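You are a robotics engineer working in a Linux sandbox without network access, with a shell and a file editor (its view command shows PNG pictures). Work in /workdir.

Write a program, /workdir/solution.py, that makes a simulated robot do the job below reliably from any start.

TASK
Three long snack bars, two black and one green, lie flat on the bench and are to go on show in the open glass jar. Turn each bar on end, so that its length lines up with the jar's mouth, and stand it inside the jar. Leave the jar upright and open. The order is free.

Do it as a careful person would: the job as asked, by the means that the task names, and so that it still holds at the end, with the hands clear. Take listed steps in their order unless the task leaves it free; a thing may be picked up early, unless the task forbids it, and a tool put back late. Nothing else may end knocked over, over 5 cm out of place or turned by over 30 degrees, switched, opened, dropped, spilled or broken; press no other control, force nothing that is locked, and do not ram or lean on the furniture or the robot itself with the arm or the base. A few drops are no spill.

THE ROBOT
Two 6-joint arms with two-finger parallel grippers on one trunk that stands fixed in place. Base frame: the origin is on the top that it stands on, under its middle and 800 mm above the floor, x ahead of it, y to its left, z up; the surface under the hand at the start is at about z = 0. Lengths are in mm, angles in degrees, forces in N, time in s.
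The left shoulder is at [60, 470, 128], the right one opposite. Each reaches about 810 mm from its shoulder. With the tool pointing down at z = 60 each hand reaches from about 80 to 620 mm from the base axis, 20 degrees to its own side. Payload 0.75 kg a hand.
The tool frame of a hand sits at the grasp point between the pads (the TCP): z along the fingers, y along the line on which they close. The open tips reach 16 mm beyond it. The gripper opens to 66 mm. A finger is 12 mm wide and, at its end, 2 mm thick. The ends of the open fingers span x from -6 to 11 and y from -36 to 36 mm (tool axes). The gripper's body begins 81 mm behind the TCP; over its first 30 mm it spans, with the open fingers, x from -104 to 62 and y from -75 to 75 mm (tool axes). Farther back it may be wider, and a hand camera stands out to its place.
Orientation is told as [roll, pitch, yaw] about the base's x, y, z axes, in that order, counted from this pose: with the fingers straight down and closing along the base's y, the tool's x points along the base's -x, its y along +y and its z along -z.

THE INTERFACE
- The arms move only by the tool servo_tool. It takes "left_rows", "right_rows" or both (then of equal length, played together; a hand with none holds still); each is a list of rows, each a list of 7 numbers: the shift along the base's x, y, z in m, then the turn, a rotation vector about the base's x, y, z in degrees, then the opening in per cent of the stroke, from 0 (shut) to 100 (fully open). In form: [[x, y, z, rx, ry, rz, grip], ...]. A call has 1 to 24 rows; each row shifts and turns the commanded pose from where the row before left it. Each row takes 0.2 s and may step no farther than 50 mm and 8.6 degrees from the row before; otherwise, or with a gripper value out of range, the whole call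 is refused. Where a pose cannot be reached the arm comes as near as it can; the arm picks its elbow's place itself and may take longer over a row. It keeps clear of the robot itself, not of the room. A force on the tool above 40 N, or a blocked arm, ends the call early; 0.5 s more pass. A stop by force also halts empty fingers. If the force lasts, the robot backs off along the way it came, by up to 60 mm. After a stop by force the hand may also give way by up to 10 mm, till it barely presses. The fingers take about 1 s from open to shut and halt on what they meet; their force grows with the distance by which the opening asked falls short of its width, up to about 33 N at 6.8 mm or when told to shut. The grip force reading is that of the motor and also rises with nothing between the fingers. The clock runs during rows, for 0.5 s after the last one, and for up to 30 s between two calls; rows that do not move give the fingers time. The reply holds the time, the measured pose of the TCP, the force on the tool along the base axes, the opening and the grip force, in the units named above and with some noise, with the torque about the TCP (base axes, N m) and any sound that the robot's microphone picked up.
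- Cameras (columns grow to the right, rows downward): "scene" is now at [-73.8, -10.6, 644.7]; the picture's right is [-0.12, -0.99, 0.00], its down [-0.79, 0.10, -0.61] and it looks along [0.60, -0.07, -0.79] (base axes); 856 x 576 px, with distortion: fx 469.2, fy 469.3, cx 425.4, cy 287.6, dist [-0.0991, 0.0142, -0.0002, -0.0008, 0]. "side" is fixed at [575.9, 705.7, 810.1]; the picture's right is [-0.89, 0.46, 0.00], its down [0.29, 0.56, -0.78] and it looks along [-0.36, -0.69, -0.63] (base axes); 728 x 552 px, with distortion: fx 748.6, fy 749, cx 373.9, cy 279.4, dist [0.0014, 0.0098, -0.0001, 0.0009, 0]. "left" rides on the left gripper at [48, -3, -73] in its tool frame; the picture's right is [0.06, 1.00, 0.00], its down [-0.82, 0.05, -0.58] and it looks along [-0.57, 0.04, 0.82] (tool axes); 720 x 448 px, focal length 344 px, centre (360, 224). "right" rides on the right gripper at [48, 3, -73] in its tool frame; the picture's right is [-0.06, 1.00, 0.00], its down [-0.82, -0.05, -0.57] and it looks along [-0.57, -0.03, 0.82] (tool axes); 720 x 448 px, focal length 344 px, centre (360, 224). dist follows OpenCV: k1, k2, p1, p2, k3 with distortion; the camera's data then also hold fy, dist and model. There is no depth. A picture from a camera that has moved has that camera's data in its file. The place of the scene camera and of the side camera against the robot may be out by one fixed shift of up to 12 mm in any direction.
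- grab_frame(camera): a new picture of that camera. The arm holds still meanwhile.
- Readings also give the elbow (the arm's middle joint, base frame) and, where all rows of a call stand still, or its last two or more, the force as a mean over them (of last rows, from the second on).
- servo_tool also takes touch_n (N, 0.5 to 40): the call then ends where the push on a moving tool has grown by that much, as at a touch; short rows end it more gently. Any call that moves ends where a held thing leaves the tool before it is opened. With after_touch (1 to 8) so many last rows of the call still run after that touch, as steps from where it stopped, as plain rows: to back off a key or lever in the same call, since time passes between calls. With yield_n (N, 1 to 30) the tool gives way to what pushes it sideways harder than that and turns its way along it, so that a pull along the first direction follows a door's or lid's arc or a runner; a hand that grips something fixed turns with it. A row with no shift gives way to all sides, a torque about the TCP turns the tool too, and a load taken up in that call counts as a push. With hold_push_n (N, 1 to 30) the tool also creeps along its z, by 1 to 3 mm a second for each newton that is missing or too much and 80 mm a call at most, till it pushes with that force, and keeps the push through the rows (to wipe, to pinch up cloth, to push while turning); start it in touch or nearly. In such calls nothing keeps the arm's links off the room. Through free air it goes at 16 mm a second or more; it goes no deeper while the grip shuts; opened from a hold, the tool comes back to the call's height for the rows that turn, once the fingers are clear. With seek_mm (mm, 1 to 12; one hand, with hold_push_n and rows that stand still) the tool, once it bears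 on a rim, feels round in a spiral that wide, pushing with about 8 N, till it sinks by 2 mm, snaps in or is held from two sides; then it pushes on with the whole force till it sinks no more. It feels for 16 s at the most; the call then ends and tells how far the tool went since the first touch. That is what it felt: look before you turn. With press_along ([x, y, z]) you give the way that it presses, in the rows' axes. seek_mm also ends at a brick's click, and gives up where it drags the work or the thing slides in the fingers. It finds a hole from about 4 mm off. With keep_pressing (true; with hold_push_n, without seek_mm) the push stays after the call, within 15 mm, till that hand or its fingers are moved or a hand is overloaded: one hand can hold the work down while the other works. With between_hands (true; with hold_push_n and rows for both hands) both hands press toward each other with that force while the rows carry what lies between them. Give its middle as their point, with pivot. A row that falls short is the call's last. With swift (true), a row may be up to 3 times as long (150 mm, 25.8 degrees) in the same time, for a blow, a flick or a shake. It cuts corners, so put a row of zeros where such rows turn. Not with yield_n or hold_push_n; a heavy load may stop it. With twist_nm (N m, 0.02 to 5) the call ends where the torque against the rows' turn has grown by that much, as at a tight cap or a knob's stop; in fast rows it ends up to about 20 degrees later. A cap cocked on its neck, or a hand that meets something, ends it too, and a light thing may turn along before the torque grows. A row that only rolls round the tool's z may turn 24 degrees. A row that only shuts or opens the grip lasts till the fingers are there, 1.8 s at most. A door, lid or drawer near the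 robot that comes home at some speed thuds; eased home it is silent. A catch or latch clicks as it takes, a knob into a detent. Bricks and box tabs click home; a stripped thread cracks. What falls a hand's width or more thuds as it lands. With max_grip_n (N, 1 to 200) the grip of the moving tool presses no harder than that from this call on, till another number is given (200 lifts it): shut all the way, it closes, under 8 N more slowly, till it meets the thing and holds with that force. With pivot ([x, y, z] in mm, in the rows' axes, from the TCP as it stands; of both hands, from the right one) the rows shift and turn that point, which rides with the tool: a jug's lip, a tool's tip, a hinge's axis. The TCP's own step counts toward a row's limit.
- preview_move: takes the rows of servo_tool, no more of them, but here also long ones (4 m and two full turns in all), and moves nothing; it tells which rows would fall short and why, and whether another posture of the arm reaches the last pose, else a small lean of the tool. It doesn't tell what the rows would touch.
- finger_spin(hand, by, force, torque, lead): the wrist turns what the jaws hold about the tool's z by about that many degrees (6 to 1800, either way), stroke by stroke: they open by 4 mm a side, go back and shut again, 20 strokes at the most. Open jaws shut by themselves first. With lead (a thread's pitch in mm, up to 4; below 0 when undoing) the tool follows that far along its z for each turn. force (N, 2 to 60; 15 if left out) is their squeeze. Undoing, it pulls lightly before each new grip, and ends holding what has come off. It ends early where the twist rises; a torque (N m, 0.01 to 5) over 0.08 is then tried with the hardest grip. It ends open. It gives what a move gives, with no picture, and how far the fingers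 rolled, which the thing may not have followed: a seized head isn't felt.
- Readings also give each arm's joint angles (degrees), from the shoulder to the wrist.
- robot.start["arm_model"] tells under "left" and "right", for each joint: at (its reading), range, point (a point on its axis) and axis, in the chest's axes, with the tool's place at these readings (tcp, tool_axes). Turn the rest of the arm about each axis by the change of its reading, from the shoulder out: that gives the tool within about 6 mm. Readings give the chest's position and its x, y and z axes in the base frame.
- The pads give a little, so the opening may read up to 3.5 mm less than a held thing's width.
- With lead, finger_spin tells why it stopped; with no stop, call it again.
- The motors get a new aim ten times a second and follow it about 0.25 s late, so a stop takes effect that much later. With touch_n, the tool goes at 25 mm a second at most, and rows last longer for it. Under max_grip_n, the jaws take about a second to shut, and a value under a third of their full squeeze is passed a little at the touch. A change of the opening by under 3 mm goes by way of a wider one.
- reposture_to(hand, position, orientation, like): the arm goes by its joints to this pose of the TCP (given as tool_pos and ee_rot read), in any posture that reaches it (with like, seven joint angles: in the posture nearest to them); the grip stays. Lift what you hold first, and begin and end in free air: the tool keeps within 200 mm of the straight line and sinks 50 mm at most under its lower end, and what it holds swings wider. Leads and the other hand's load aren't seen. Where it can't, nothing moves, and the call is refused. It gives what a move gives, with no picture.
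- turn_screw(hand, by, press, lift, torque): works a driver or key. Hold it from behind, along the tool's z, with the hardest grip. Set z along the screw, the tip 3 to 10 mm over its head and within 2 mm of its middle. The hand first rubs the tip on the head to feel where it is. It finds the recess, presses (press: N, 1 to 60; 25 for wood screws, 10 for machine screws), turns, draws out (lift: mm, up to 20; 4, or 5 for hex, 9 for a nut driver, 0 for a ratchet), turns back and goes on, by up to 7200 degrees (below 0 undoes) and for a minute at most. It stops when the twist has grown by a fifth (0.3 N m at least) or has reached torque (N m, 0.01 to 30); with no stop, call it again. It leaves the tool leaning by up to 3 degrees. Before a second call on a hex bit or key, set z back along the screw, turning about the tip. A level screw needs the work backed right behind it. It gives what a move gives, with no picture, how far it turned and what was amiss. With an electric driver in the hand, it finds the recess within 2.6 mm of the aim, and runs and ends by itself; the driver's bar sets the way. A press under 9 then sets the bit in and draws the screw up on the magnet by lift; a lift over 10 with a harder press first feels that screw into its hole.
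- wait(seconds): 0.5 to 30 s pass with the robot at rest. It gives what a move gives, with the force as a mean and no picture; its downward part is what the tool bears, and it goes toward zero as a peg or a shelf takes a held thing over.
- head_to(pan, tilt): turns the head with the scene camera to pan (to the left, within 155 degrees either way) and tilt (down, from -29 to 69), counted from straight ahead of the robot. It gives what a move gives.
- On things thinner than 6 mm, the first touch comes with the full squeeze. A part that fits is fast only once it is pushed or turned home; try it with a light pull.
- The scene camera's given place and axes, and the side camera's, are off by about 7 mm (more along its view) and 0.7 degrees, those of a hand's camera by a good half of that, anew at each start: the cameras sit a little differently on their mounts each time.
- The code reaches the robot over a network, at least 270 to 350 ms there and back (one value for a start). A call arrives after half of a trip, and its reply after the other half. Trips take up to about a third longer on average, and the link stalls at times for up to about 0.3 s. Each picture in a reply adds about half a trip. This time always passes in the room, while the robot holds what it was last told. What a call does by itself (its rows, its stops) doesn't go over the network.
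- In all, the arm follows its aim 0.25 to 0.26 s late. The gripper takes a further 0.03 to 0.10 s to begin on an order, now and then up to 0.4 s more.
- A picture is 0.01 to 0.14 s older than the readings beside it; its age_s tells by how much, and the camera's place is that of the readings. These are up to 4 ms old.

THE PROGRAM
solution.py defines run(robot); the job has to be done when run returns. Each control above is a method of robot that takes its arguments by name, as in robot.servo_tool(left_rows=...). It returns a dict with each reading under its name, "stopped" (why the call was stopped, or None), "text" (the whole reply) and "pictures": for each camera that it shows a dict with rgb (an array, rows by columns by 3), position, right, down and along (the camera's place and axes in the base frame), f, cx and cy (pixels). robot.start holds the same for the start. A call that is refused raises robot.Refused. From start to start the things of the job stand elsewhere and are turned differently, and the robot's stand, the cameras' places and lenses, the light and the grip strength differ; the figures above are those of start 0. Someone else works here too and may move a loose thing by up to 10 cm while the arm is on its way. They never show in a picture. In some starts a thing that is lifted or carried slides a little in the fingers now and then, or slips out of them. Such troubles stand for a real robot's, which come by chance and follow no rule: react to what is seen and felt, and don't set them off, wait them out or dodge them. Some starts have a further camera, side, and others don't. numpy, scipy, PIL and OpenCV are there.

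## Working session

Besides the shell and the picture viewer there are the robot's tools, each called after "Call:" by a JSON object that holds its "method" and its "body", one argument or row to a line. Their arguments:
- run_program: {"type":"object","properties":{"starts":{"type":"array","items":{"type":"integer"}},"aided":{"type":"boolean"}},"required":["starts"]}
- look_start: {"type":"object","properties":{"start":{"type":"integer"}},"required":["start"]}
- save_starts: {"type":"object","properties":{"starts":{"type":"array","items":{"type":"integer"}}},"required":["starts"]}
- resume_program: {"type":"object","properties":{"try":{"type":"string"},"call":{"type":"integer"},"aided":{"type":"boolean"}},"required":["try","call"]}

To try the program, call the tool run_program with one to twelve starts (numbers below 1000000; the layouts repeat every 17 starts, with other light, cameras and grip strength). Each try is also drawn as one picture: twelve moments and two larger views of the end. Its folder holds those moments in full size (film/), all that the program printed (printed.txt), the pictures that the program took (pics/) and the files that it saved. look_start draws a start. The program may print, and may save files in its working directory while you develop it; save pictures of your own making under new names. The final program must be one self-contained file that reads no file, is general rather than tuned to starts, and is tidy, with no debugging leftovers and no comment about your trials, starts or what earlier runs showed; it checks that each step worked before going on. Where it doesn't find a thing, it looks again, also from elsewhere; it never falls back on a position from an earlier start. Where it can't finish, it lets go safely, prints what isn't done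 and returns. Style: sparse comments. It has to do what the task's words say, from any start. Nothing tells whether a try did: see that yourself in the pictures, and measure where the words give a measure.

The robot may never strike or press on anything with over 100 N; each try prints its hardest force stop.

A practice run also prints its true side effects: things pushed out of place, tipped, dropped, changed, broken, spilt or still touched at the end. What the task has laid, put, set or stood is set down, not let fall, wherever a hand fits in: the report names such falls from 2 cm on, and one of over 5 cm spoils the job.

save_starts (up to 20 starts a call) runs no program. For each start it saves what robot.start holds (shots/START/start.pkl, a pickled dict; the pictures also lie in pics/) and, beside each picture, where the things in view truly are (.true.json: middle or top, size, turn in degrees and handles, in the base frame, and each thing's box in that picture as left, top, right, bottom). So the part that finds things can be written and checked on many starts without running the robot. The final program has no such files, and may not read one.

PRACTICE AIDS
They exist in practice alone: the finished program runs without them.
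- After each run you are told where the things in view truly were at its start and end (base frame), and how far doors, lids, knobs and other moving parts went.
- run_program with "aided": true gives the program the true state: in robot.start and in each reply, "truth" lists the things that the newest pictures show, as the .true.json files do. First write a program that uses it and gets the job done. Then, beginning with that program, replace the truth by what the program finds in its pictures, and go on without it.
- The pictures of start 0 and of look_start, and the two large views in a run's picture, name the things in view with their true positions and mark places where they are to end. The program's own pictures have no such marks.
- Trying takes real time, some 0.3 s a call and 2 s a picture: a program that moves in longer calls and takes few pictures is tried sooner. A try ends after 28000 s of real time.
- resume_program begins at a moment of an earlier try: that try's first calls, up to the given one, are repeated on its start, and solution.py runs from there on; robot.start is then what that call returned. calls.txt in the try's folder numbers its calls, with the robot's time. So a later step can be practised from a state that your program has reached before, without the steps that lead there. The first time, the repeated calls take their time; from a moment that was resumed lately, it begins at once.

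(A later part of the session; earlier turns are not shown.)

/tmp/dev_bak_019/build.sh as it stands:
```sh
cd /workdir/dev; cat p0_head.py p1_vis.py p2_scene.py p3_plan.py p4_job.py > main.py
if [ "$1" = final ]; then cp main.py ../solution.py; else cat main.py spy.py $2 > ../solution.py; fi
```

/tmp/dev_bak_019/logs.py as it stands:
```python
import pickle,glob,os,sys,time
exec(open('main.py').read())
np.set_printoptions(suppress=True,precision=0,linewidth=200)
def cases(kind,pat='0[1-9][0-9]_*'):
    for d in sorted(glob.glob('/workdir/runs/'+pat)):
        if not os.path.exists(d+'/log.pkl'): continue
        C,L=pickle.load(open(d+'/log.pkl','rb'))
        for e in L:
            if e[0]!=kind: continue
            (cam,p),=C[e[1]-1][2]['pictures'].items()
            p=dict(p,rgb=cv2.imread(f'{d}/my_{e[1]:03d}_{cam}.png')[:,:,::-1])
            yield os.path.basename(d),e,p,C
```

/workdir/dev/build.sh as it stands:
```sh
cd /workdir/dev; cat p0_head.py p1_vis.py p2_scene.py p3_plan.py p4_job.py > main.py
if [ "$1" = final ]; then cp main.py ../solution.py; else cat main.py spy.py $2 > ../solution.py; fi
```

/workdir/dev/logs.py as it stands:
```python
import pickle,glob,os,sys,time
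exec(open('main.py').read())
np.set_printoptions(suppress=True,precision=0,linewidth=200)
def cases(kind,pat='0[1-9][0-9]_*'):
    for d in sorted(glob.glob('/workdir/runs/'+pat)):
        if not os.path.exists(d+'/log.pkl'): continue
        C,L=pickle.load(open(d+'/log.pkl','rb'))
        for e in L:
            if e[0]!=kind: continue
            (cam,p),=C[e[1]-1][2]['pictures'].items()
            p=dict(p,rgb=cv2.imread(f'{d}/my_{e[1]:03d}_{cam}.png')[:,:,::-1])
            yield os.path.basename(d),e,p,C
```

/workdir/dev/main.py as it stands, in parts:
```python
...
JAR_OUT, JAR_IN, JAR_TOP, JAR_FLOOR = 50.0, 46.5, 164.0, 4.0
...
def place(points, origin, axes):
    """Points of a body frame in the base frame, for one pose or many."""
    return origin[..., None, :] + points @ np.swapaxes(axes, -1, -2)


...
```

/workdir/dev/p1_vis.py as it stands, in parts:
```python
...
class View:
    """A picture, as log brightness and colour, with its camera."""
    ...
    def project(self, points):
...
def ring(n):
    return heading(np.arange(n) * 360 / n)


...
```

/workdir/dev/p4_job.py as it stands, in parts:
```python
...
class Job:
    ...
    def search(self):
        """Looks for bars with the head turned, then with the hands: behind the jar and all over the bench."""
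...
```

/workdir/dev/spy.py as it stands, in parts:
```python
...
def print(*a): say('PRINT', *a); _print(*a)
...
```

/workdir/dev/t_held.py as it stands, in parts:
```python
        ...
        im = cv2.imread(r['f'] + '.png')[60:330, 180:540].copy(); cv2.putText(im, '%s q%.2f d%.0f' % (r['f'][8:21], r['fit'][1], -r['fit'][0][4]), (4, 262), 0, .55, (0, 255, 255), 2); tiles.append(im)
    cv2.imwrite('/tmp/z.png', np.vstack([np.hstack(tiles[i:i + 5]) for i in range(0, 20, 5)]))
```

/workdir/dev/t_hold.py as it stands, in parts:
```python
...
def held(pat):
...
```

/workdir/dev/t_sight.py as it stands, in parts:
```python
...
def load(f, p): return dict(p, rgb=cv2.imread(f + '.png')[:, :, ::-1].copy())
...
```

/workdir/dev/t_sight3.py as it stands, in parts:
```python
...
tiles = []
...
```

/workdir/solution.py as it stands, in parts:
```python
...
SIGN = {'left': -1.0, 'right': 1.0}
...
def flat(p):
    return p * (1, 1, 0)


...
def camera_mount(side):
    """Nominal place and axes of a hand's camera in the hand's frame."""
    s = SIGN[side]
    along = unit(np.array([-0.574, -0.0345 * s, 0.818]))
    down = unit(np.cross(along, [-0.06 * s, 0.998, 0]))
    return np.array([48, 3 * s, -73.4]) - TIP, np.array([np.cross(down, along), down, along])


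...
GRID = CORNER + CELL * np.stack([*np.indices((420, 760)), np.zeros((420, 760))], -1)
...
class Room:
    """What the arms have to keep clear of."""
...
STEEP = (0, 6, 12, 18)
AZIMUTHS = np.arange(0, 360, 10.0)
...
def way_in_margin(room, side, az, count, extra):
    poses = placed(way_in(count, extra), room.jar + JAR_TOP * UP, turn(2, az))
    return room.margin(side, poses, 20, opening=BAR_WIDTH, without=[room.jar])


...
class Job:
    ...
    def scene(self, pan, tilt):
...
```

```bash
cd /workdir && cp dev/final_v5.py solution.py; grep -vE "find_|truth|back_shows" runs/052_start2064/out.txt | cut -c1-190
```

```text
[3] SURVEY [343.  -41.1   0. ] [('b', 321, -254, 15), ('b', 301, -176, 8), ('g', 299, 179, 45)] inside 0
[3] TEST black 2
[3] TAKE right black [ 301. -176.] 8
[7]   fit_bar [ 45.3  30.8 -23.7] [5.7 6.8 1.4] 0.88
[7] PRINT the black bar is not seen where it was
[10] SURVEY [344.6 -38.    0. ] [('b', 321, -254, 15), ('b', 352, -129, 7), ('g', 299, 179, 45)] inside 0
[10] TEST black 3
[10] TAKE right black [ 352. -129.] 7
[14]   fit_bar [-17.1  -9.  -16.3] [ 4.2  6.8 -2.5] 0.92
[17]   fit_bar [4.3 2.1 5.6] [ 0.9 -3.4  1.3] 0.94
[19]   grip 0 33.2 [ 292.8 -142.5    1.1] [-0.9, -9.9, 3.7]
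[20] STAND right 0.0
[25]   hidden 0.09
[25]   droop 2.1
[25]   fit_jar [-11.3  11.2  -4. ] 0.69 [([-59, -4, 264], 1, 87)]
[25]   lean [2.5 1.7 0. ] 0.54
[30]   fit_jar [ 1.6 -2.5  2.3] 0.61 [([3, 1, 251], 1, 89)]
[30]   lean [2.7 2.2 0.1] 0.7
[34]   fit_jar [-0.5 -0.9 -0.8] 0.64 [([14, 1, 167], 2, 86)]
[34]   lean [2.9 2.5 0.1] 0.59
[39]   fit_jar [ 0.7 -1.4  0.1] 0.59 [([19, -1, 122], 2, 83)]
[39]   lean [3.  2.5 0.1] 0.39
[42]   released from [([19, -1, 122], 2, 83)]
[42]   grip 39.0 35.5 [375.5 -35.7 126.5] [3.2, 10.6, 12.5]
[43]   released from [([19, -1, 122], 2, 83)]
[43]   grip 32.0 32.2 [375.5 -36.5 124.3] [4.7, 5.9, 8.1]
[46]   released from [([19, -1, 122], 2, 83)]
[46]   grip 39.0 39.0 [374.8 -35.6 134.6] [-5.1, -7.9, -1.6]
[50]   fit_jar [-0.9  6.5  1.9] 0.61 [([30, 0, 67], -3, 82)]
[50]   contents {'black': 0.136, 'green': 0.0}
[53] SURVEY [345. -37.   0.] [('b', 321, -254, 15), ('g', 299, 179, 45)] inside 1
[53] TEST green 2
[53] TAKE right green [299. 179.] 45
[58]   fit_bar [ -8.2   3.9 -10.3] [ 4.2  6.6 -1.4] 1.01
[61]   fit_bar [3.2 0.3 9. ] [ 0.1 -4.2  0.4] 0.89
[61]   far end forced
[65]   settle [-2.8  2.5 -0.1] [ 0.1 -0.1  0.8] [2.5, 27.9, 2.2]
[66]   grip 0 33.8 [336.2 205.7   8. ] [-3.0, -4.0, 6.9]
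[67] STAND right 0.0
[70]   settle [-0.5 -1.9  0.6] [-1.   0.4 -0.5] [5.3, 22.0, 12.6]
[71]   hidden 0.92
[71] PRINT the green bar does not hang upright and is laid back
[71] LAY [299.1 178.7  10. ] 45
[75] STOP touch
[80] SURVEY [345. -37.  -0.] [('b', 321, -254, 15), ('g', 233, 117, 44)] inside 1
[80] TEST green 3
[80] TAKE left green [233. 117.] -136
[84]   fit_bar [-1.1  4.8 -0.5] [-2.8  1.2  1.5] 1.19
[86]   fit_bar [-0.7 -0.9  1.4] [ 0.3 -1.7 -0. ] 1.1
[88]   grip 0 33.2 [270.8 149.4   7.3] [-4.2, 1.4, 4.6]
[89] STAND left 0.0
[93]   hidden 0.0
[93]   droop 0.7
[93]   fit_jar [-19.8  -0.4  19.5] 0.33 [([30, 0, 67], -3, 82)]
[93]   lean [ 7.6 -2.4 -0.2] -0.04
[97]   fit_jar [-12.8  -3.3   2.4] 0.41 [([30, 0, 67], -3, 82), ([-56, 1, 275], -3, 108)]
[97]   lean [7.5 0.2 0. ] 0.12
[99]   settle [ 0.  -0.8  1.5] [-0.1  0.   0.3] [-0.1, 20.3, -9.0]
[100]   fit_jar [ -1.9   2.8 -10.5] 0.44 [([30, 0, 67], -3, 82), ([-69, -3, 277], -3, 108)]
[100]   lean [ 7.  -9.  -0.6] 0.12
[104]   fit_jar [ 12.7   9.7 -11.1] 0.2 [([30, 0, 67], -5, 81), ([-60, 1, 200], -3, 96)]
[104] PRINT the jar is not seen where it was
[107] SURVEY [346.7 -36.4  -0. ] [('b', 321, -254, 15)] inside 1
[107] STAND left 0.0
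[111]   settle [1.  1.3 2. ] [-0.1 -0.1 -0.1] [-3.4, -28.7, 11.1]
[112]   hidden 0.0
[112]   droop 1.0
[112]   fit_jar [-14.3  -7.3  10.3] 0.34 [([30, 0, 67], -5, 82)]
[112]   lean [-6.6 -1.2  0.1] -0.07
[115]   fit_jar [  3.4  -2.4 -21.9] 0.42 [([30, 0, 67], -5, 82), ([-49, -6, 266], -3, 108)]
[115]   lean [-0.5 -6.5  0. ] 0.52
[117]   settle [-0.2 -1.4 -0.3] [-0.1 -0.2 -0.2] [0.7, -26.9, 6.3]
[118]   fit_jar [  1.    2.  -21.2] 0.44 [([30, 0, 67], -5, 82), ([-60, -9, 240], -3, 114)]
[118]   lean [-1.8 -8.9  0.1] 0.14
[123]   fit_jar [-7.4 -3.8 -1.1] 0.27 [([30, 8, 67], 11, 82), ([-27, -12, 151], -3, 103)]
[123] PRINT the jar is not seen where it was
[127] SURVEY [333.6 -33.4   0. ] [('b', 321, -254, 15)] inside 1
[127] STAND left 0.0
[131]   settle [ 3.3 -2.  -7.6] [ 0.8 -0.1 -0.1] [4.4, -25.0, 13.0]
[132]   hidden 0.18
[132]   droop -1.7
[132]   fit_jar [-0.6 -2.3 -1.3] 0.57 [([29, 8, 67], 12, 82), ([-60, 21, 259], -23, 86)]
[132]   lean [-1.4  0.3 -0. ] 0.32
[133]   settle [-1.1  1.  -1.3] [ 0.1  0.6 -0.3] [4.9, -22.5, 9.2]
[134]   fit_jar [-0.9 -0.3  3.6] 0.55 [([29, 8, 67], 12, 82), ([-28, 3, 244], -23, 94)]
[134]   lean [-1.6 -1.1  0. ] 0.62
[135]   settle [ 1.1  2.8 -0.2] [-0.2 -0.2  0.3] [6.1, -20.8, 5.5]
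[136]   fit_jar [4.9 1.2 0.4] 0.73 [([29, 8, 67], 12, 82), ([-18, 6, 185], -23, 89)]
[136]   lean [-2.   1.6 -0. ] 0.28
[139]   fit_jar [ 1.  -0.   0.6] 0.73 [([29, 8, 67], 12, 82), ([-3, -1, 126], -24, 82)]
[139]   lean [-1.6  0.8 -0. ] 0.6
[142]   released from [([29, 8, 67], 12, 82), ([-3, -1, 126], -24, 82)]
[142]   grip 39.0 39.3 [354.8 -38.4 137.8] [0.1, 5.3, 1.7]
[146]   fit_jar [-5.  -0.3 -0. ] 0.61 [([29, 8, 67], 18, 80), ([-1, -2, 52], -55, 48)]
[146]   contents {'black': 0.128, 'green': 0.227}
[149] SURVEY [335.9 -34.5  -0. ] [('b', 321, -254, 15)] inside 2
[149] TAKE right black [ 321. -254.] 15 0 -5 66.0
[153]   fit_bar [-1.8 13.7 -0.9] [ 3.3 -2.3 -1.8] 0.84
[157] STOP touch
[158]   grip 0 33.3 [ 319.3 -240.     3.3] [0.3, 0.4, 0.3]
[159] LAY [130. -40.  10.] 60
[163] STOP touch
[168] SURVEY [333.6 -33.4   0. ] [('b', 138, -49, 62)] inside 2
[168] TEST black 4
[168] TAKE left black [138. -49.] -118
[172]   fit_bar [-2.4  4.6  1. ] [-0.2  2.1  1.6] 0.87
[175]   fit_bar [ 1.6 -1.1  1.2] [ 0.2 -3.2  0.1] 0.95
[178]   grip 0 33.1 [162.6  -4.8   8.5] [2.2, -1.9, 3.4]
[179] STAND left 0.0
[184]   hidden 0.26
[184]   droop 3.1
[184]   fit_jar [-0.3 -1.3  0.6] 0.66 [([29, 8, 67], 18, 80), ([-1, -2, 52], -55, 48), ([-66, 20, 264], -20, 85)]
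[184]   lean [-1.8  0.3 -0. ] 0.15
[185]   settle [-3.  -0.6 -0.4] [-0.1  0.5 -0.4] [4.9, -23.5, 10.0]
[186]   fit_jar [-1.5 -0.5  2.1] 0.51 [([29, 8, 67], 18, 80), ([-1, -2, 52], -55, 48), ([-31, 7, 252], -20, 91)]
[186]   lean [-1.7  0.2 -0. ] 0.25
[188]   fit_jar [ 2.9  0.3 -0.9] 0.66 [([29, 8, 67], 18, 80), ([-1, -2, 52], -55, 48), ([-30, 10, 181], -20, 91)]
[188]   lean [-5.  -2.1  0.1] 0.33
[192]   fit_jar [ 2.3  0.9 -2. ] 0.54 [([29, 8, 67], 18, 80), ([-1, -2, 52], -55, 48), ([-22, 4, 133], -20, 85)]
[192]   lean [-2.1  0.  -0. ] 0.3
[195]   released from [([29, 8, 67], 18, 80), ([-1, -2, 52], -55, 48), ([-22, 4, 133], -20, 85)]
[195]   grip 39.0 39.0 [333.2 -32.7 148.7] [1.5, -3.7, 5.9]
[199]   fit_jar [-4.7 -1.6  1.9] 0.64 [([29, 7, 67], 17, 81), ([0, 0, 52], -59, 47), ([-33, 1, 68], 4, 90)]
[199]   contents {'black': 0.142, 'green': 0.231}
[202] SURVEY [333.4 -34.5   0. ] [] inside 3
[202] END real 687 sim [429.3]
```

```bash
cd /workdir && grep -E "TEST|forced|hidden|PRINT|TAKE|LAY|STOP|settle|grip 0|STAND" runs/052_start2059/out.txt | cut -c1-130; echo; grep -E "TEST|forced|hidden|PRINT|TAKE|LAY|grip 0|STAND" runs/052_start2053/out.txt | cut -c1-110
```

```text
[3] TEST black 2
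[3] TAKE right black [ 253. -227.] 12
[9]   far end forced
[13]   settle [2.1 1.3 0.8] [ 0.4 -0.   0.1] [0.5, 9.0, -10.0]
[14]   grip 0 33.0 [ 309.6 -211.4   16.2] [2.0, 4.6, -2.0]
[15] STAND right 20.0
[19]   settle [-0.5 -0.   1.5] [ 0.  -0.1  0.3] [10.6, 18.5, 10.8]
[20]   hidden 0.87
[20] PRINT the black bar does not hang upright and is laid back
[20] LAY [ 253.5 -226.8   10. ] 12
[26] STOP touch
[27] STOP touch
[31] TEST black 3
[31] TAKE right black [ 149. -255.] -170
[43]   settle [ 0.7 -1.1  4.7] [-0.9  0.2 -0.7] [-2.5, -10.2, 35.7]
[44] STOP stopped in row 1 (right hand): the force on the tool passed its limit at 41 N (the readings are from after the stop); th
[44] PRINT the right arm stopped: stopped in row 1 (right hand): the force on the tool passed its limit at 41 N (the readings are 
[48] TEST black 4
[48] TAKE right black [ 148. -255.] -170
[60] STOP stopped in row 1 (right hand): the force on the tool passed its limit at 40 N (the readings are from after the stop); th
[60] PRINT the right arm stopped: stopped in row 1 (right hand): the force on the tool passed its limit at 40 N (the readings are 
[64] TAKE right black [ 351. -355.] 79 0 -5 66.0
[71] STOP touch
[72]   grip 0 33.3 [ 355.2 -362.8    0.9] [0.2, -1.1, 0.2]
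[73] LAY [ 410. -320.   10.] 135
[77] STOP touch
[82] TEST black 5
[82] TAKE right black [ 405. -312.] -43
[90]   grip 0 33.1 [ 381.3 -275.7   13.9] [-2.4, -1.9, 5.6]
[91] STAND right 80.0
[94]   settle [ 0.9  3.6 -6.8] [-0.3  0.6  0.2] [15.6, 13.2, 9.5]
[95]   hidden 0.12
[116] TAKE right black [ 148. -255.] 10 0 -5 66.0
[123] STOP touch
[124]   grip 0 33.3 [ 164.  -271.5    0.6] [1.5, 1.4, 2.0]
[125] LAY [ 170. -120.   10.] -30
[130] STOP touch
[135] TEST black 6
[135] TAKE right black [ 159. -111.] 150
[146]   grip 0 33.2 [ 197.1 -146.2    0.8] [-4.7, -4.4, 5.7]
[147] STAND right 80.0
[152]   hidden 0.23
[154]   settle [-1.1  1.9  0.1] [ 0.2 -0.1 -0. ] [-15.0, -14.5, -13.1]
[172] TAKE left green [161. 171.] -142 0 -5 66.0
[179] STOP touch
[180] STOP touch
[181]   grip 0 33.3 [154.8 175.4   0.9] [0.8, 0.0, -0.6]
[182] LAY [130. 160.  10.] -60
[186] STOP touch
[190] TEST green 2
[190] TAKE right green [127. 161.] 116
[197]   far end forced
[200]   grip 0 33.2 [101.3 200.8  -3.8] [-4.7, -16.8, 3.9]
[201] STAND right 80.0
[204]   settle [ 2.2 -0.4 -9.2] [-1.3  1.3 -0.3] [15.1, 13.8, 9.3]
[205]   hidden 0.89
[205] PRINT the green bar does not hang upright and is laid back
[205] LAY [126.9 160.5  10. ] 116
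[215] TEST green 3
[215] TAKE right green [175.  79.] 116
[226]   grip 0 33.3 [192.1  33.6  -0.8] [-0.2, -1.9, 4.8]
[227] STAND right 80.0
[232]   hidden 0.1

[3] TEST green 2
[3] TAKE right green [299.  10.] 26
[10]   far end forced
[12]   grip 0 33.2 [327.5  43.5   7.9] [-1.9, -3.8, 3.5]
[13] STAND right 0.0
[17]   hidden 0.98
[17] PRINT the green bar does not hang upright and is laid back
[17] LAY [298.6  10.4  10. ] 26
[26] TEST green 3
[26] TAKE right green [225. -32.] 23
[37]   grip 0 33.4 [170.  -48.7   4.7] [-1.0, 0.9, 3.7]
[38] PRINT the green bar has slipped out
[39] PRINT the right arm stopped: stopped in row 2 (right hand): the held thing left the tool; the commanded p
[42] TEST green 4
[42] TAKE right green [215. -76.] 56
[52]   grip 0 33.4 [ 179.1 -116.4    4.6] [-2.5, 0.2, 2.6]
[53] PRINT the right arm stopped: stopped in row 6 (right hand): the held thing left the tool; the commanded p
[56] TAKE left green [ 219. -100.] -112 0 15 66.0
[65]   grip 0 33.1 [ 214.  -103.1    9.7] [-5.1, 16.9, 0.3]
[66] LAY [250. -40.  10.] -150
[75] TEST green 5
[75] TAKE right green [249. -37.] 52
[85]   grip 0 33.5 [210.3 -77.6   3.6] [-0.5, -0.9, 1.7]
[86] STAND right 20.0
[90]   hidden 0.07
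[113] TAKE right black [ 169. -283.] -157 0 -5 66.0
[122]   grip 0 33.5 [ 170.9 -278.8    1.3] [-0.8, -0.5, 0.6]
[123] LAY [250. -40.  10.] -150
[134] TEST black 2
[134] TAKE right black [251. -44.] 26
[141]   far end forced
[143]   grip 0 33.0 [279.8 -11.3   7. ] [0.3, -8.3, 4.5]
[144] PRINT the right arm stopped: stopped in row 6 (right hand): the held thing left the tool; the commanded 
[147] TEST black 3
[147] TAKE right black [250. -45.] 26
[156]   grip 0 33.5 [193.5 -60.6   6.6] [-0.4, -7.7, 2.3]
[157] PRINT the black bar has slipped out
[158] PRINT the right arm stopped: stopped in row 1 (right hand): the held thing left the tool; the commanded 
[161] TAKE left black [222. -86.] 67 0 -25 66.0
[171]   grip 0 33.2 [219.8 -90.9  11.5] [5.7, -11.9, 5.7]
[172] PRINT the left arm stopped: stopped in row 6 (left hand): the held thing left the tool; the commanded po
[175] TEST black 4
[175] TAKE right black [161. -39.] 47
[186]   grip 0 33.2 [117.8 -72.1   5.3] [0.2, 0.8, 1.4]
[187] STAND right 20.0
[191]   hidden 0.14
[209] TAKE right black [ 486. -382.] 147 0 -25 66.0
[217]   grip 0 33.2 [ 487.7 -379.4    3.6] [-0.3, -0.9, -1.0]
[218] LAY [330. -40.  10.] -165
[228] TEST black 5
[228] TAKE right black [336. -42.] 11
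[238]   grip 0 33.5 [278.9 -45.7   7.1] [-0.2, 1.2, 3.8]
[239] PRINT the right arm stopped: stopped in row 6 (right hand): the held thing left the tool; the commanded 
[242] TEST black 6
[242] TAKE right black [308. -51.] 30
[254]   grip 0 33.4 [253.6 -75.9   3.8] [-0.3, -4.6, 1.5]
[255] STAND right 20.0
[259]   hidden 0.15
```

View /workdir/runs/052_start2064/film.png

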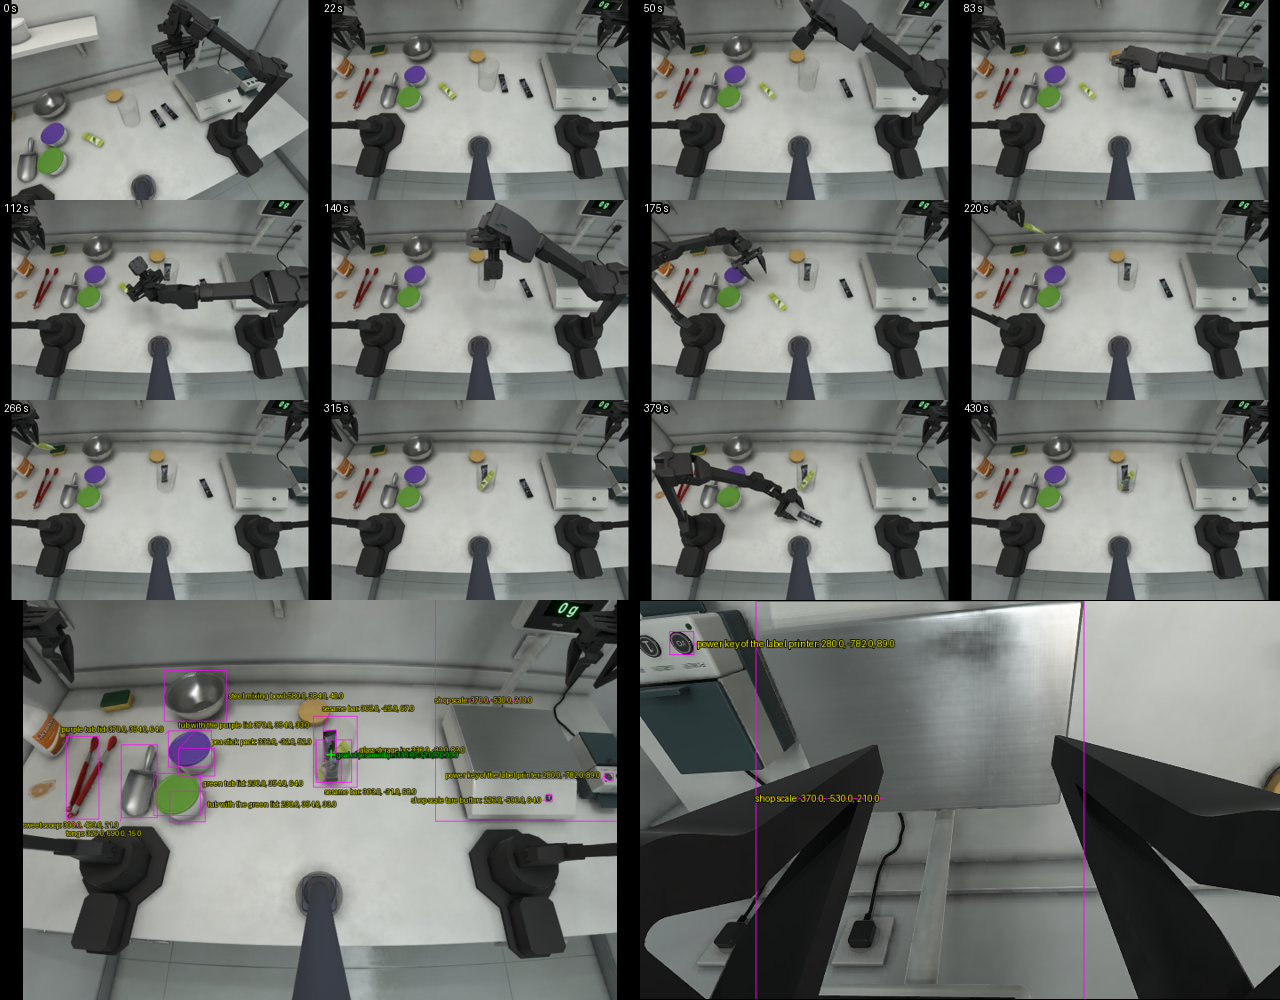

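```bash
cd /workdir/dev && cat > v_rim2.py <<'EOF'
from logs import *
want = [int(a) for a in sys.argv[2:]]; tiles = []
for d, e, p, C in cases('jar', sys.argv[1]):
    if e[1] not in want: continue
    v = View(p, e[2], e[3]); im = p['rgb'][:, :, ::-1].copy()
    for m, c in ((e[4], (255, 0, 0)), (e[6][0], (0, 0, 255))):
        for u in v.project(place(JAR_OUT * ring(24), m, e[5])): cv2.circle(im, tuple(u.astype(int)), 2, c, -1)
    cv2.putText(im, '%d q%.2f' % (e[1], e[6][2]), (4, 440), 0, .7, (0, 255, 255), 2); tiles.append(im)
    print(e[1], v.pos, v.axes[2] * 100, e[4], e[6][0])
while len(tiles) % 2: tiles.append(0 * im)
cv2.imwrite('/tmp/z.png', np.vstack([np.hstack(tiles[i:i + 2]) for i in range(0, len(tiles), 2)]))
EOF
python3 v_rim2.py 052_start2064 93 97 100 104 112 132
```

```text
93 [151. -39. 395.] [ 29.  -3. -96.] [345. -37. 164.] [325. -37. 184.]
97 [232. -38. 400.] [ 34.  -4. -94.] [325. -37. 184.] [312. -41. 186.]
100 [219. -42. 404.] [ 34.  -3. -94.] [312. -41. 186.] [311. -38. 175.]
104 [258. -37. 335.] [ 13.  -4. -99.] [311. -38. 175.] [323. -28. 164.]
112 [156. -35. 398.] [ 29.  -4. -96.] [347. -36. 164.] [332. -44. 174.]
132 [266. -11. 399.] [  -3.   -1. -100.] [334. -33. 164.] [333. -36. 163.]
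```

View /tmp/z.png

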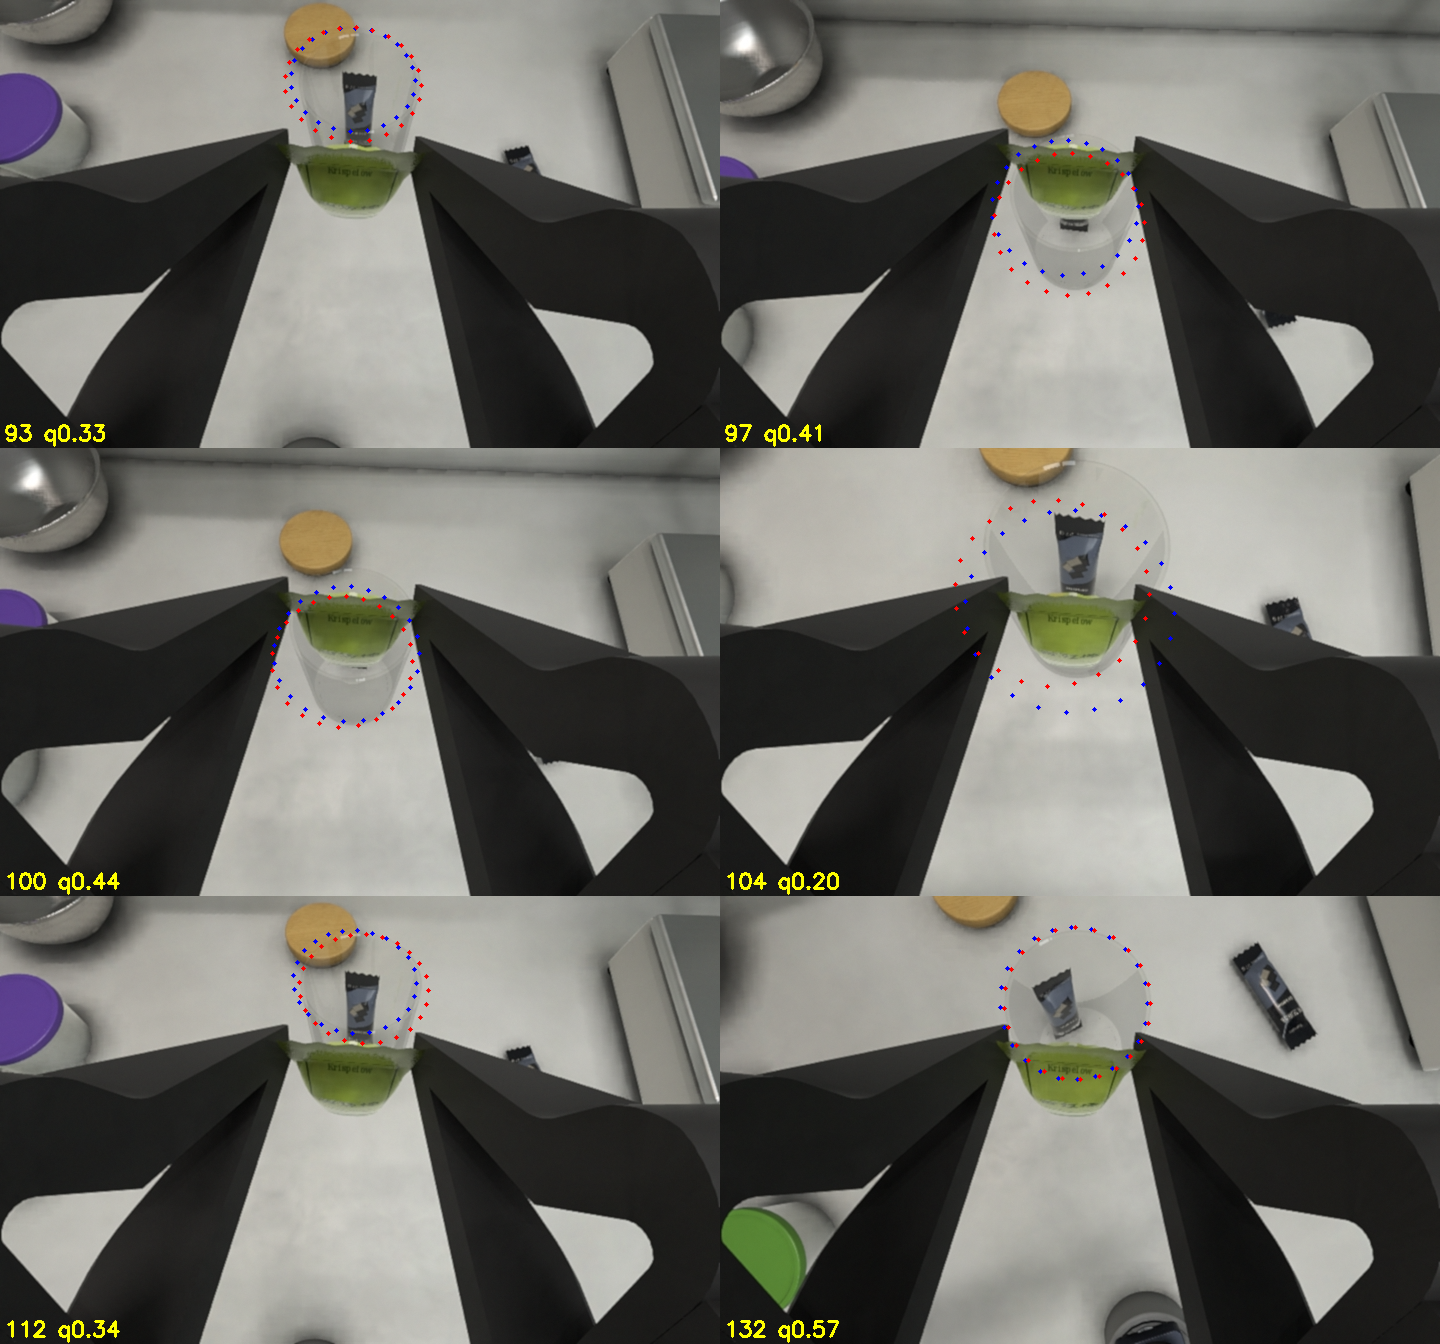

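```bash
cd /workdir/dev && sh build.sh dev; cp final_v5.py ../solution.py; cat fake.py; cat > t_extra.py <<'EOF'
from t_sight import *
from collections import defaultdict
R = pickle.load(open('/tmp/held.pkl', 'rb'))
E = defaultdict(list)
for r in R:
    ax = np.array([r['p'][k] for k in ('right', 'down', 'along')]).T @ camera_mount(r['side'])[1]
    tilt = np.degrees(np.arccos(-ax[2, 2])); E[int(round((tilt - 34) / 6)) * 6].append(r['f'][8:21])
for k in sorted(E): print(k, len(E[k]), sorted(set(E[k])) if k else '')
for s in range(17):
    T = json.load(open(glob.glob(f'../shots/{s}/pics/*scene.true.json')[0]))
    T = T if isinstance(T, list) else T.get('things', T)
    J = [t for t in T if t['name'].startswith('glass')]
    if not J: print(s, 'no jar'); continue
    jar = flat(np.array(J[0]['centre'], float))
    room = Room(np.where((GRID[..., 0] > 640), 450, 0), jar)
    print(s, jar[:2])
    for side in SIGN:
        m = np.array([np.min([way_in_margin(room, side, AZIMUTHS, k, e) for k in range(3)], 0) for e in STEEP])
        print('   ', side.ljust(5), ''.join('.' if (c <= 3).all() else str(int(np.argmax(c > 3))) for c in np.roll(m, 18, 1).T))
EOF
python3 t_extra.py
```

```text
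from ds import *
import time,sys
exec(open('main.py').read())
np.set_printoptions(suppress=True,precision=0)
M=pickle.load(open('maps2.pkl','rb'))
class Fake:
    Refused=RuntimeError
    def __init__(s,i,bars=None,jar=None):
        s.start=load(i)[0]; s.r={k:v for k,v in s.start.items() if k!='pictures'}
        s.jar=M[i][0] if jar is None else jar; s.H=M[i][2].astype(float); s.bars=[Bar(b[0],b[1],turn(2,b[2])) for b in M[i][1]] if bars is None else bars; s.held=None; s.rows=0; s.log=[]; s.ins=0
    def servo_tool(s,max_grip_n=None,touch_n=None,hold_push_n=None,press_along=None,**kw):
        (k,rows),=kw.items(); side=k[:-5]; assert 1<=len(rows)<=24
        p=np.array(s.r[side+'_tool_pos'],float); R=Rotation.from_euler('xyz',s.r[side+'_ee_rot'],degrees=True).as_matrix()@DOWN
        for row in rows:
            row=np.array(row); assert norm(row[:3])<=.05 and norm(row[3:6])<=8.6,row; s.rows+=1
            p=p+row[:3]*1000; R=Rotation.from_rotvec(row[3:6],degrees=True).as_matrix()@R; q=inverse(side,p+R@TIP,R)
            if slack(q)<-3: s.log.append(f'LIMIT{q}')
        tip=p+R@TIP; w=row[6]*.66
        if hold_push_n:
            d=np.array(rows)[:,:3].sum(0)*1000; b=min(s.bars,key=lambda b:bar_distance(tip-d,b)); s.bars=[x for x in s.bars if x is not b]+[b._replace(centre=b.centre+flat(d))]
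        elif w==0 and s.held is None and (tip[2]>16 or not max_grip_n): pass
        elif w==0:
            if s.held is None:
                b=min(s.bars,key=lambda b:bar_distance(tip,b)); s.bars=[x for x in s.bars if x is not b]; s.held=(b.colour,(b.centre-tip)@R,R.T@b.axes)
            w=33.3
        elif s.held is not None:
            c=tip+R@s.held[1]; A=R@s.held[2]
            if c[2]<40: s.bars.append(Bar(s.held[0],flat(c)+10*UP,turn(2,azimuth(A[:,0]))))
            else: s.ins+=1
            s.held=None
        s.r.update({side+'_tool_pos':p,side+'_ee_rot':Rotation.from_matrix(R@DOWN).as_euler('xyz',degrees=True),side+'_joint angles':np.insert(q,2,0),side+'_gripper_width':w,'stopped':None})
        return s.r
def survey(job):
    f=job.robot; job.room=Room(f.H,f.jar,f.bars); job.eye=np.array([-74,0,645.]); job.upright=True
Job.survey=survey; Arm.look=lambda a:None
fit_droop=lambda *a:0; fit_bar=lambda v,b,*a,**k:(b,1); fit_rim=lambda v,m,a,*s:(m,1); fit_lean=lambda *a:(np.eye(3),1); contents=lambda *a:dict(black=.2,green=.2)
def spy(name,fn):
    f=getattr(Job,name)
    def g(job,*a): job.robot.log.append(fn(job,*a)); return f(job,*a)
    setattr(Job,name,g)
spy('take',lambda j,a,b,A,g:f'{a.side[0]}:{b.colour[0]}'+('' if g.end_on else f'({g.along},{g.tilt},{g.opening:.0f})'))
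spy('drag',lambda j,a,b,A,g,sh:f'D{a.side[0]}:{b.colour[0]}{sh[:2]}')
spy('lay',lambda j,a,c,A:f'>{c[:2]}@{azimuth(A[:,0]):.0f}')
spy('stand',lambda j,a:f'S{j.stack:.0f}')
def go(f,i):
    global print
    t=time.time(); import builtins
    print=lambda *a: f.log.append('!'+str(a[0]))
    run(f); print=builtins.print
    print(i,'OK' if f.ins==3 else 'FAIL',f.rows,round(time.time()-t),' '.join(f.log)[:230],flush=True)
if __name__=='__main__':
    for i in map(int,sys.argv[1:]): go(Fake(i),i)
0 168 
6 2 ['041_start2030']
12 1 ['041_start2030']
18 1 ['046_start2030']
0 [394. -43.]
    left  .........111..111...................
    right .................100000..0000.......
1 [157.  33.]
    left  ...0000000..00000...................
    right .....................0000..1000002..
2 [422. -32.]
    left  .........211..112...................
    right .................21000...000........
3 [ 206. -105.]
    left  .....31100..001.....................
    right .................0000000..00000000..
4 [320. -23.]
    left  ......10000..000012.................
    right .................200000...00000.....
5 [191. -20.]
    left  ....000000..00000...................
    right ...................000000..0000000..
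6 [237. -28.]
    left  .....00000...00000..................
    right ..................000000..0000000...
7 [347. -39.]
    left  .......1100...0012..................
    right .................000000..000000.....
8 [ 263. -160.]
    left  ....................................
    right ...............00000000..00000000...
9 [ 213. -105.]
    left  .....31100..001.....................
    right .................0000000..00000000..
10 [148. 265.]
    left  ....0000000..000000.................
    right ....................................
11 [ 308. -126.]
    left  ....................................
    right ................0000000..0000000....
12 [ 389. -143.]
    left  ....................................
    right ...............0000000..00000.......
13 [ 300. -205.]
    left  ....................................
    right ...............0000000..00000000....
14 [382. 220.]
    left  ........000000..0000000.............
    right ....................................
15 [ 196. -145.]
    left  ........1...1.......................
    right ................00000000..00000000..
16 [179. 283.]
    left  .....0000000..000000................
    right ....................................
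```

```bash
cd /workdir/dev && sed -n '/^\[31\] SURVEY/,/^\[64\] TAKE/p' ../runs/052_start2059/out.txt | cut -c1-200; cat calls.py; python3 calls.py 052_start2059 35 61 | cut -c1-220; cat v_bar.py
```

```text
[31] SURVEY [418.3 -31.2   0. ] [('b', 351, -355, 79), ('b', 149, -255, 10), ('g', 161, 171, 38)] inside 0
[31]   truth [('ses', [150, -257, 10], 11, 0), ('gla', [422, -32, 82], 22, 0), ('pea', [162, 171, 10], 38, 0), ('ses', [353, -355, 10], 79, 0)] 
[31] TEST black 3
[31] TAKE right black [ 149. -255.] -170
[36]   back_shows True
[36]   fit_bar [-0.7 15.5  0.2] [-8.   2.8  1.1] 1.04
[39]   back_shows True
[39]   fit_bar [-6.9 -3.9 -4.3] [ 0.2 -0.7 -4.9] 0.76
[43]   settle [ 0.7 -1.1  4.7] [-0.9  0.2 -0.7] [-2.5, -10.2, 35.7]
[44] STOP stopped in row 1 (right hand): the force on the tool passed its limit at 41 N (the readings are from after the stop); the commanded pose is now the measured one
[44] PRINT the right arm stopped: stopped in row 1 (right hand): the force on the tool passed its limit at 41 N (the readings are from after the stop); the commanded pose is now the measured one
[48]   find_jar [418.2 -31.4  -0. ] 0.76
[48]   find_bars [(0.97, 'b', [351.0, -355.0]), (0.96, 'b', [148.0, -255.0]), (0.92, 'g', [161.0, 171.0])]
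[48] SURVEY [418.2 -31.4  -0. ] [('b', 351, -355, 79), ('b', 148, -255, 10), ('g', 161, 171, 38)] inside 0
[48]   truth [('ses', [150, -257, 10], 10, 0), ('gla', [422, -32, 82], 22, 0), ('pea', [162, 171, 10], 38, 0), ('ses', [353, -355, 10], 79, 0)] 
[48] TEST black 4
[48] TAKE right black [ 148. -255.] -170
[53]   back_shows True
[53]   fit_bar [ 1.4 15.4  0.1] [-8.   1.9  0.6] 1.03
[56]   back_shows True
[56]   fit_bar [-9.1 -4.1 -4.4] [ 0.4 -0.1 -4.5] 0.76
[60] STOP stopped in row 1 (right hand): the force on the tool passed its limit at 40 N (the readings are from after the stop); the commanded pose is now the measured one
[60] PRINT the right arm stopped: stopped in row 1 (right hand): the force on the tool passed its limit at 40 N (the readings are from after the stop); the commanded pose is now the measured one
[64]   find_jar [418.1 -31.3  -0. ] 0.77
[64]   find_bars [(0.97, 'b', [351.0, -355.0]), (0.96, 'b', [149.0, -255.0]), (0.92, 'g', [161.0, 171.0])]
[64] SURVEY [418.1 -31.3  -0. ] [('b', 351, -355, 79), ('b', 149, -255, 10), ('g', 161, 171, 38)] inside 0
[64]   truth [('ses', [150, -257, 10], 10, 0), ('gla', [422, -32, 82], 22, 0), ('pea', [162, 171, 10], 38, 0), ('ses', [353, -355, 10], 79, 0)] 
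[64] TAKE right black [ 351. -355.] 79 0 -5 66.0
import sys,pickle,glob,numpy as np
np.set_printoptions(suppress=True,precision=1,linewidth=220)
d=sorted(glob.glob('../runs/*'))[-1] if sys.argv[1]=='last' else sorted(glob.glob('../runs/'+sys.argv[1]+'*'))[0]
C,L=pickle.load(open(d+'/log.pkl','rb'))
for i in range(int(sys.argv[2])-1,min(int(sys.argv[3]),len(C))):
    n,kw,r=C[i]
    if n=='servo_tool':
        s=[k for k in kw if k.endswith('rows')][0][:-5]; R=np.array(kw[s+'_rows'])
        print(i+1,s[0],len(R),R[:,:3].sum(0)*1000,R[:,3:6].sum(0),round(R[-1,6]),'->',r[s+'_tool_pos'],r[s+'_ee_rot'],np.delete(r[s+'_joint angles'],2).round().astype(int),np.round(r[s+'_force']).astype(int),r[s+'_gripper_width'],r['stopped'] or '',{k:v for k,v in kw.items() if not k.endswith('rows')} or '',{k:v for k,v in r.items() if 'sound' in k} or '')
    else: print(i+1,n,kw)
35 r 5 [ -3.3   2.5 -83.3] [0.5 0.3 0.2] 100 -> [246.8, -234.7, 68.8] [-0.5, -54.2, -169.3] [  37   28   98   22  103 -158] [2 1 4] 65.9   
36 grab_frame {'camera': 'right'}
37 r 5 [-36.3 -28.7 -23.7] [ 8.1 -1.6  1. ] 100 -> [207.9, -266.2, 36.5] [-11.8, -52.7, -158.7] [  36   24  114   23   92 -170] [10  8 -8] 65.9   
38 r 1 [2.6 2.8 8.6] [ 1.3 -2.  -0.7] 100 -> [209.9, -263.5, 43.3] [-12.7, -50.3, -158.6] [  36   22  114   24   91 -170] [ 8  7 -6] 65.9   
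39 grab_frame {'camera': 'right'}
40 r 4 [  7.8   5.  -24.5] [-0.1  0.1 -0.1] 100 -> [216.4, -260.7, 26.5] [-13.1, -49.0, -158.6] [  36   24  113   24   88 -171] [-10  -6   4] 65.9   
41 r 2 [ 1.3  2.2 -7.7] [-0.8  1.2  0.2] 100 -> [218.4, -259.5, 23.7] [-11.6, -50.8, -160.3] [  36   26  112   24   89 -170] [-12 -10  14] 65.9   
42 r 1 [-0.7  1.  -4.9] [ 0.7 -0.2  0.8] 100 -> [218.4, -259.5, 23.6] [-11.4, -50.9, -160.4] [  36   26  112   24   90 -169] [ -7 -10  26] 65.9   
43 r 1 [-0.7  1.  -4.8] [ 0.9 -0.2  0.7] 100 -> [218.4, -259.5, 23.5] [-11.3, -50.9, -160.4] [  36   26  112   23   90 -169] [ -2 -10  36] 65.9   
44 r 1 [0. 0. 0.] [0. 0. 0.] 0 -> [219.1, -264.7, 22.1] [-9.5, -51.0, -160.9] [  36   26  112   22   90 -169] [-1 -3  2] 53.7 stopped in row 1 (right hand): the force on the tool passed its limit at 41 N (the readings ar
45 r 7 [  0.    0.  120.6] [0. 0. 0.] 0 -> [219.9, -264.3, 133.4] [-8.6, -52.3, -161.5] [  36   14  106   23  108 -162] [ 0  0 -8] 15.1   
46 r 24 [  95.5 -156.2  161.7] [ -67.9  -39.3 -130. ] 0 -> [320.4, -417.0, 297.2] [10.6, 9.2, 45.6] [  9  -8  87   3 115 -34] [ 2  2 -7] 0.0   
47 r 7 [-12.9 -49.5  49.2] [ -7.1  -9.3 -42.6] 0 -> [309.1, -466.8, 346.8] [-0.7, 4.2, 1.5] [  1 -14  82  -1 116  -1] [ 2  1 -6] 0.0   
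48 grab_frame {'camera': 'scene'}
49 r 1 [0. 0. 0.] [0. 0. 0.] 100 -> [307.9, -467.7, 349.5] [-0.9, 3.7, 1.3] [  1 -14  82  -1 116  -1] [6 2 1] 66.1  {'max_grip_n': 18} 
50 r 24 [ -20.7  189.9 -162.8] [ 55.3  37.4 137.1] 100 -> [283.9, -279.3, 194.1] [28.0, -36.0, 141.0] [  29   12   91   20  116 -119] [ 0 -1  4] 66.1   
51 r 6 [-38.8  39.2 -39.5] [23.1 13.7 27.1] 100 -> [246.3, -239.6, 155.1] [1.4, -55.3, -171.9] [  37   20   94   24  116 -152] [3 1 5] 66.1   
52 r 5 [  2.1   1.  -87.9] [ 1.  -1.2  0.3] 100 -> [245.2, -239.1, 68.4] [-0.4, -54.6, -169.9] [  37   28   99   22  103 -158] [2 1 5] 66.1   
53 grab_frame {'camera': 'right'}
54 r 5 [-36.5 -25.8 -24.4] [ 8.1 -1.1  0.3] 100 -> [207.1, -266.4, 34.2] [-12.1, -53.0, -159.7] [  35   24  114   24   91 -170] [ 9  8 -7] 66.1   
55 r 1 [1.6 1.5 9.8] [ 1.  -1.4 -0.5] 100 -> [208.7, -264.1, 43.2] [-12.9, -51.1, -159.7] [  35   22  114   24   91 -169] [10  7 -7] 66.1   
56 grab_frame {'camera': 'right'}
57 r 4 [  9.    4.7 -25. ] [-0.1  0.3  0.1] 100 -> [215.6, -259.8, 28.4] [-13.4, -50.3, -159.4] [  35   25  113   24   89 -170] [-8 -6  4] 66.1   
58 r 2 [  2.1   0.4 -10.2] [-0.7  0.9  0.2] 100 -> [217.3, -259.1, 23.5] [-12.0, -52.0, -161.0] [  35   27  112   24   90 -169] [-11  -8  21] 65.9   
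59 r 1 [ 0.4 -0.3 -5.3] [ 0.7 -0.4  0.7] 100 -> [217.4, -259.1, 23.3] [-11.8, -52.1, -161.3] [  35   27  112   24   90 -169] [-13 -11  31] 65.9   
60 r 1 [ 0.3 -0.3 -5.1] [ 0.9 -0.5  0.8] 100 -> [217.4, -258.9, 23.4] [-11.7, -52.2, -161.4] [  35   27  112   24   90 -169] [-3 -1  2] 65.9 stopped in row 1 (right hand): the force on the tool passed its limit at 40 N (
61 r 6 [  0.   0. 119.] [0. 0. 0.] 100 -> [215.7, -260.1, 135.2] [-10.8, -53.5, -161.9] [  35   14  107   26  108 -161] [ 0  0 -9] 65.9   
from logs import *
want=[a.split(':') for a in sys.argv[1:]]; ims=[]
for w,n in want:
  for name,e,p,C in cases('bar',w):
    if e[1]!=int(n): continue
    _,n,pos,axes,g,b,q,end_on=e; g=Bar(*g); b=Bar(*b); v=View(p,pos,axes)
    if os.environ.get('REFIT'): b,q=fit_bar(v,g,[45,45,30,10,9,13] if end_on else [45,45,18,6,6,13],end_on,60000)
    im=np.ascontiguousarray(p['rgb'][:,:,::-1]); pts=np.concatenate([bar_sides(np.linspace(-62,62,25))[0],bar_ends([-1,1],0)[0]])
    for bb,c in ((g,(255,0,0)),(b,(0,0,255))):
        for u in v.project(place(pts,bb.centre,bb.axes)): cv2.circle(im,tuple(u.round().astype(int).tolist()),1,c,-1)
    c=np.clip(v.project(b.centre).round().astype(int),(150,140),(570,308)); im=im[c[1]-140:c[1]+140,c[0]-150:c[0]+150].copy()
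    cv2.putText(im,f'{name[4:]} {n} {q:.2f}',(3,14),0,.5,(0,0,255),1); ims.append(im)
while len(ims)%4: ims.append(ims[0]*0)
cv2.imwrite('/workdir/pics/z.png',np.vstack([np.hstack(ims[k:k+4]) for k in range(0,len(ims),4)]))
```

```bash
cd /workdir/dev && python3 v_bar.py 052_start2059:36 052_start2059:39 052_start2059:53 052_start2059:56 && python3 -c "
import cv2; im=cv2.imread('/workdir/pics/z.png'); cv2.imwrite('/tmp/z.png',cv2.resize(im,None,fx=1.5,fy=1.5))"; python3 - <<'EOF'
import re,glob,numpy as np
rows=[]
for f in sorted(glob.glob('/workdir/runs/0[2-5]*/out.txt')):
    if int(f.split('/')[-2][:3])<24: continue
    pinch=False;n=0
    for l in open(f):
        if ' TAKE ' in l: pinch=len(l.split(']')[-1].split())==1;n=0
        m=re.search(r'fit_bar \[(.*?)\] \[(.*?)\] ([\d.]+)',l)
        if m and pinch:
            n+=1
            if float(m[3])>.5: rows.append((n,*map(float,m[1].split()),*map(float,m[2].split()),float(m[3])))
R=np.array(rows); np.set_printoptions(precision=1,suppress=True,linewidth=200)
for n in (1,2):
    M=R[R[:,0]==n][:,1:]; print(n,len(M)); print(np.quantile(M,[0,.01,.05,.25,.5,.75,.95,.99,1],0))
EOF
```

```text
1 283
[[-31.6 -59.7 -27.5  -8.1  -3.7 -12.6   0.5]
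 [-19.9 -44.8 -27.   -7.8  -3.  -10.1   0.6]
 [-13.9 -29.5 -23.   -5.6  -2.2  -8.8   0.8]
 [ -7.1 -17.4 -10.7  -1.6   1.3  -6.    0.9]
 [ -2.9  -1.3  -3.2   0.8   3.6  -0.7   1. ]
 [ -0.2  12.2   7.5   3.8   5.7   2.8   1.1]
 [ 31.   23.1  15.3   6.5   8.8   5.4   1.3]
 [ 45.   44.6  19.3   7.8   9.1   8.3   1.4]
 [ 45.8  59.5  20.3   8.    9.2  12.6   1.4]]
2 246
[[-9.1 -7.3 -5.6 -3.6 -5.  -4.9  0.7]
 [-4.2 -6.2 -4.2 -2.7 -5.  -2.1  0.7]
 [-1.9 -3.8 -2.4 -1.4 -4.9 -1.3  0.8]
 [ 0.  -2.2 -0.2 -0.4 -3.9 -0.6  0.9]
 [ 1.8  0.2  2.1  0.2 -3.1 -0.2  1. ]
 [ 3.4  2.4  5.   0.8 -2.4  0.4  1.1]
 [ 5.2  5.   8.5  2.1 -1.3  1.4  1.2]
 [ 6.8  6.1 11.1  4.  -0.6  1.9  1.3]
 [ 7.3  7.1 12.2  4.  -0.1  2.3  1.3]]
```

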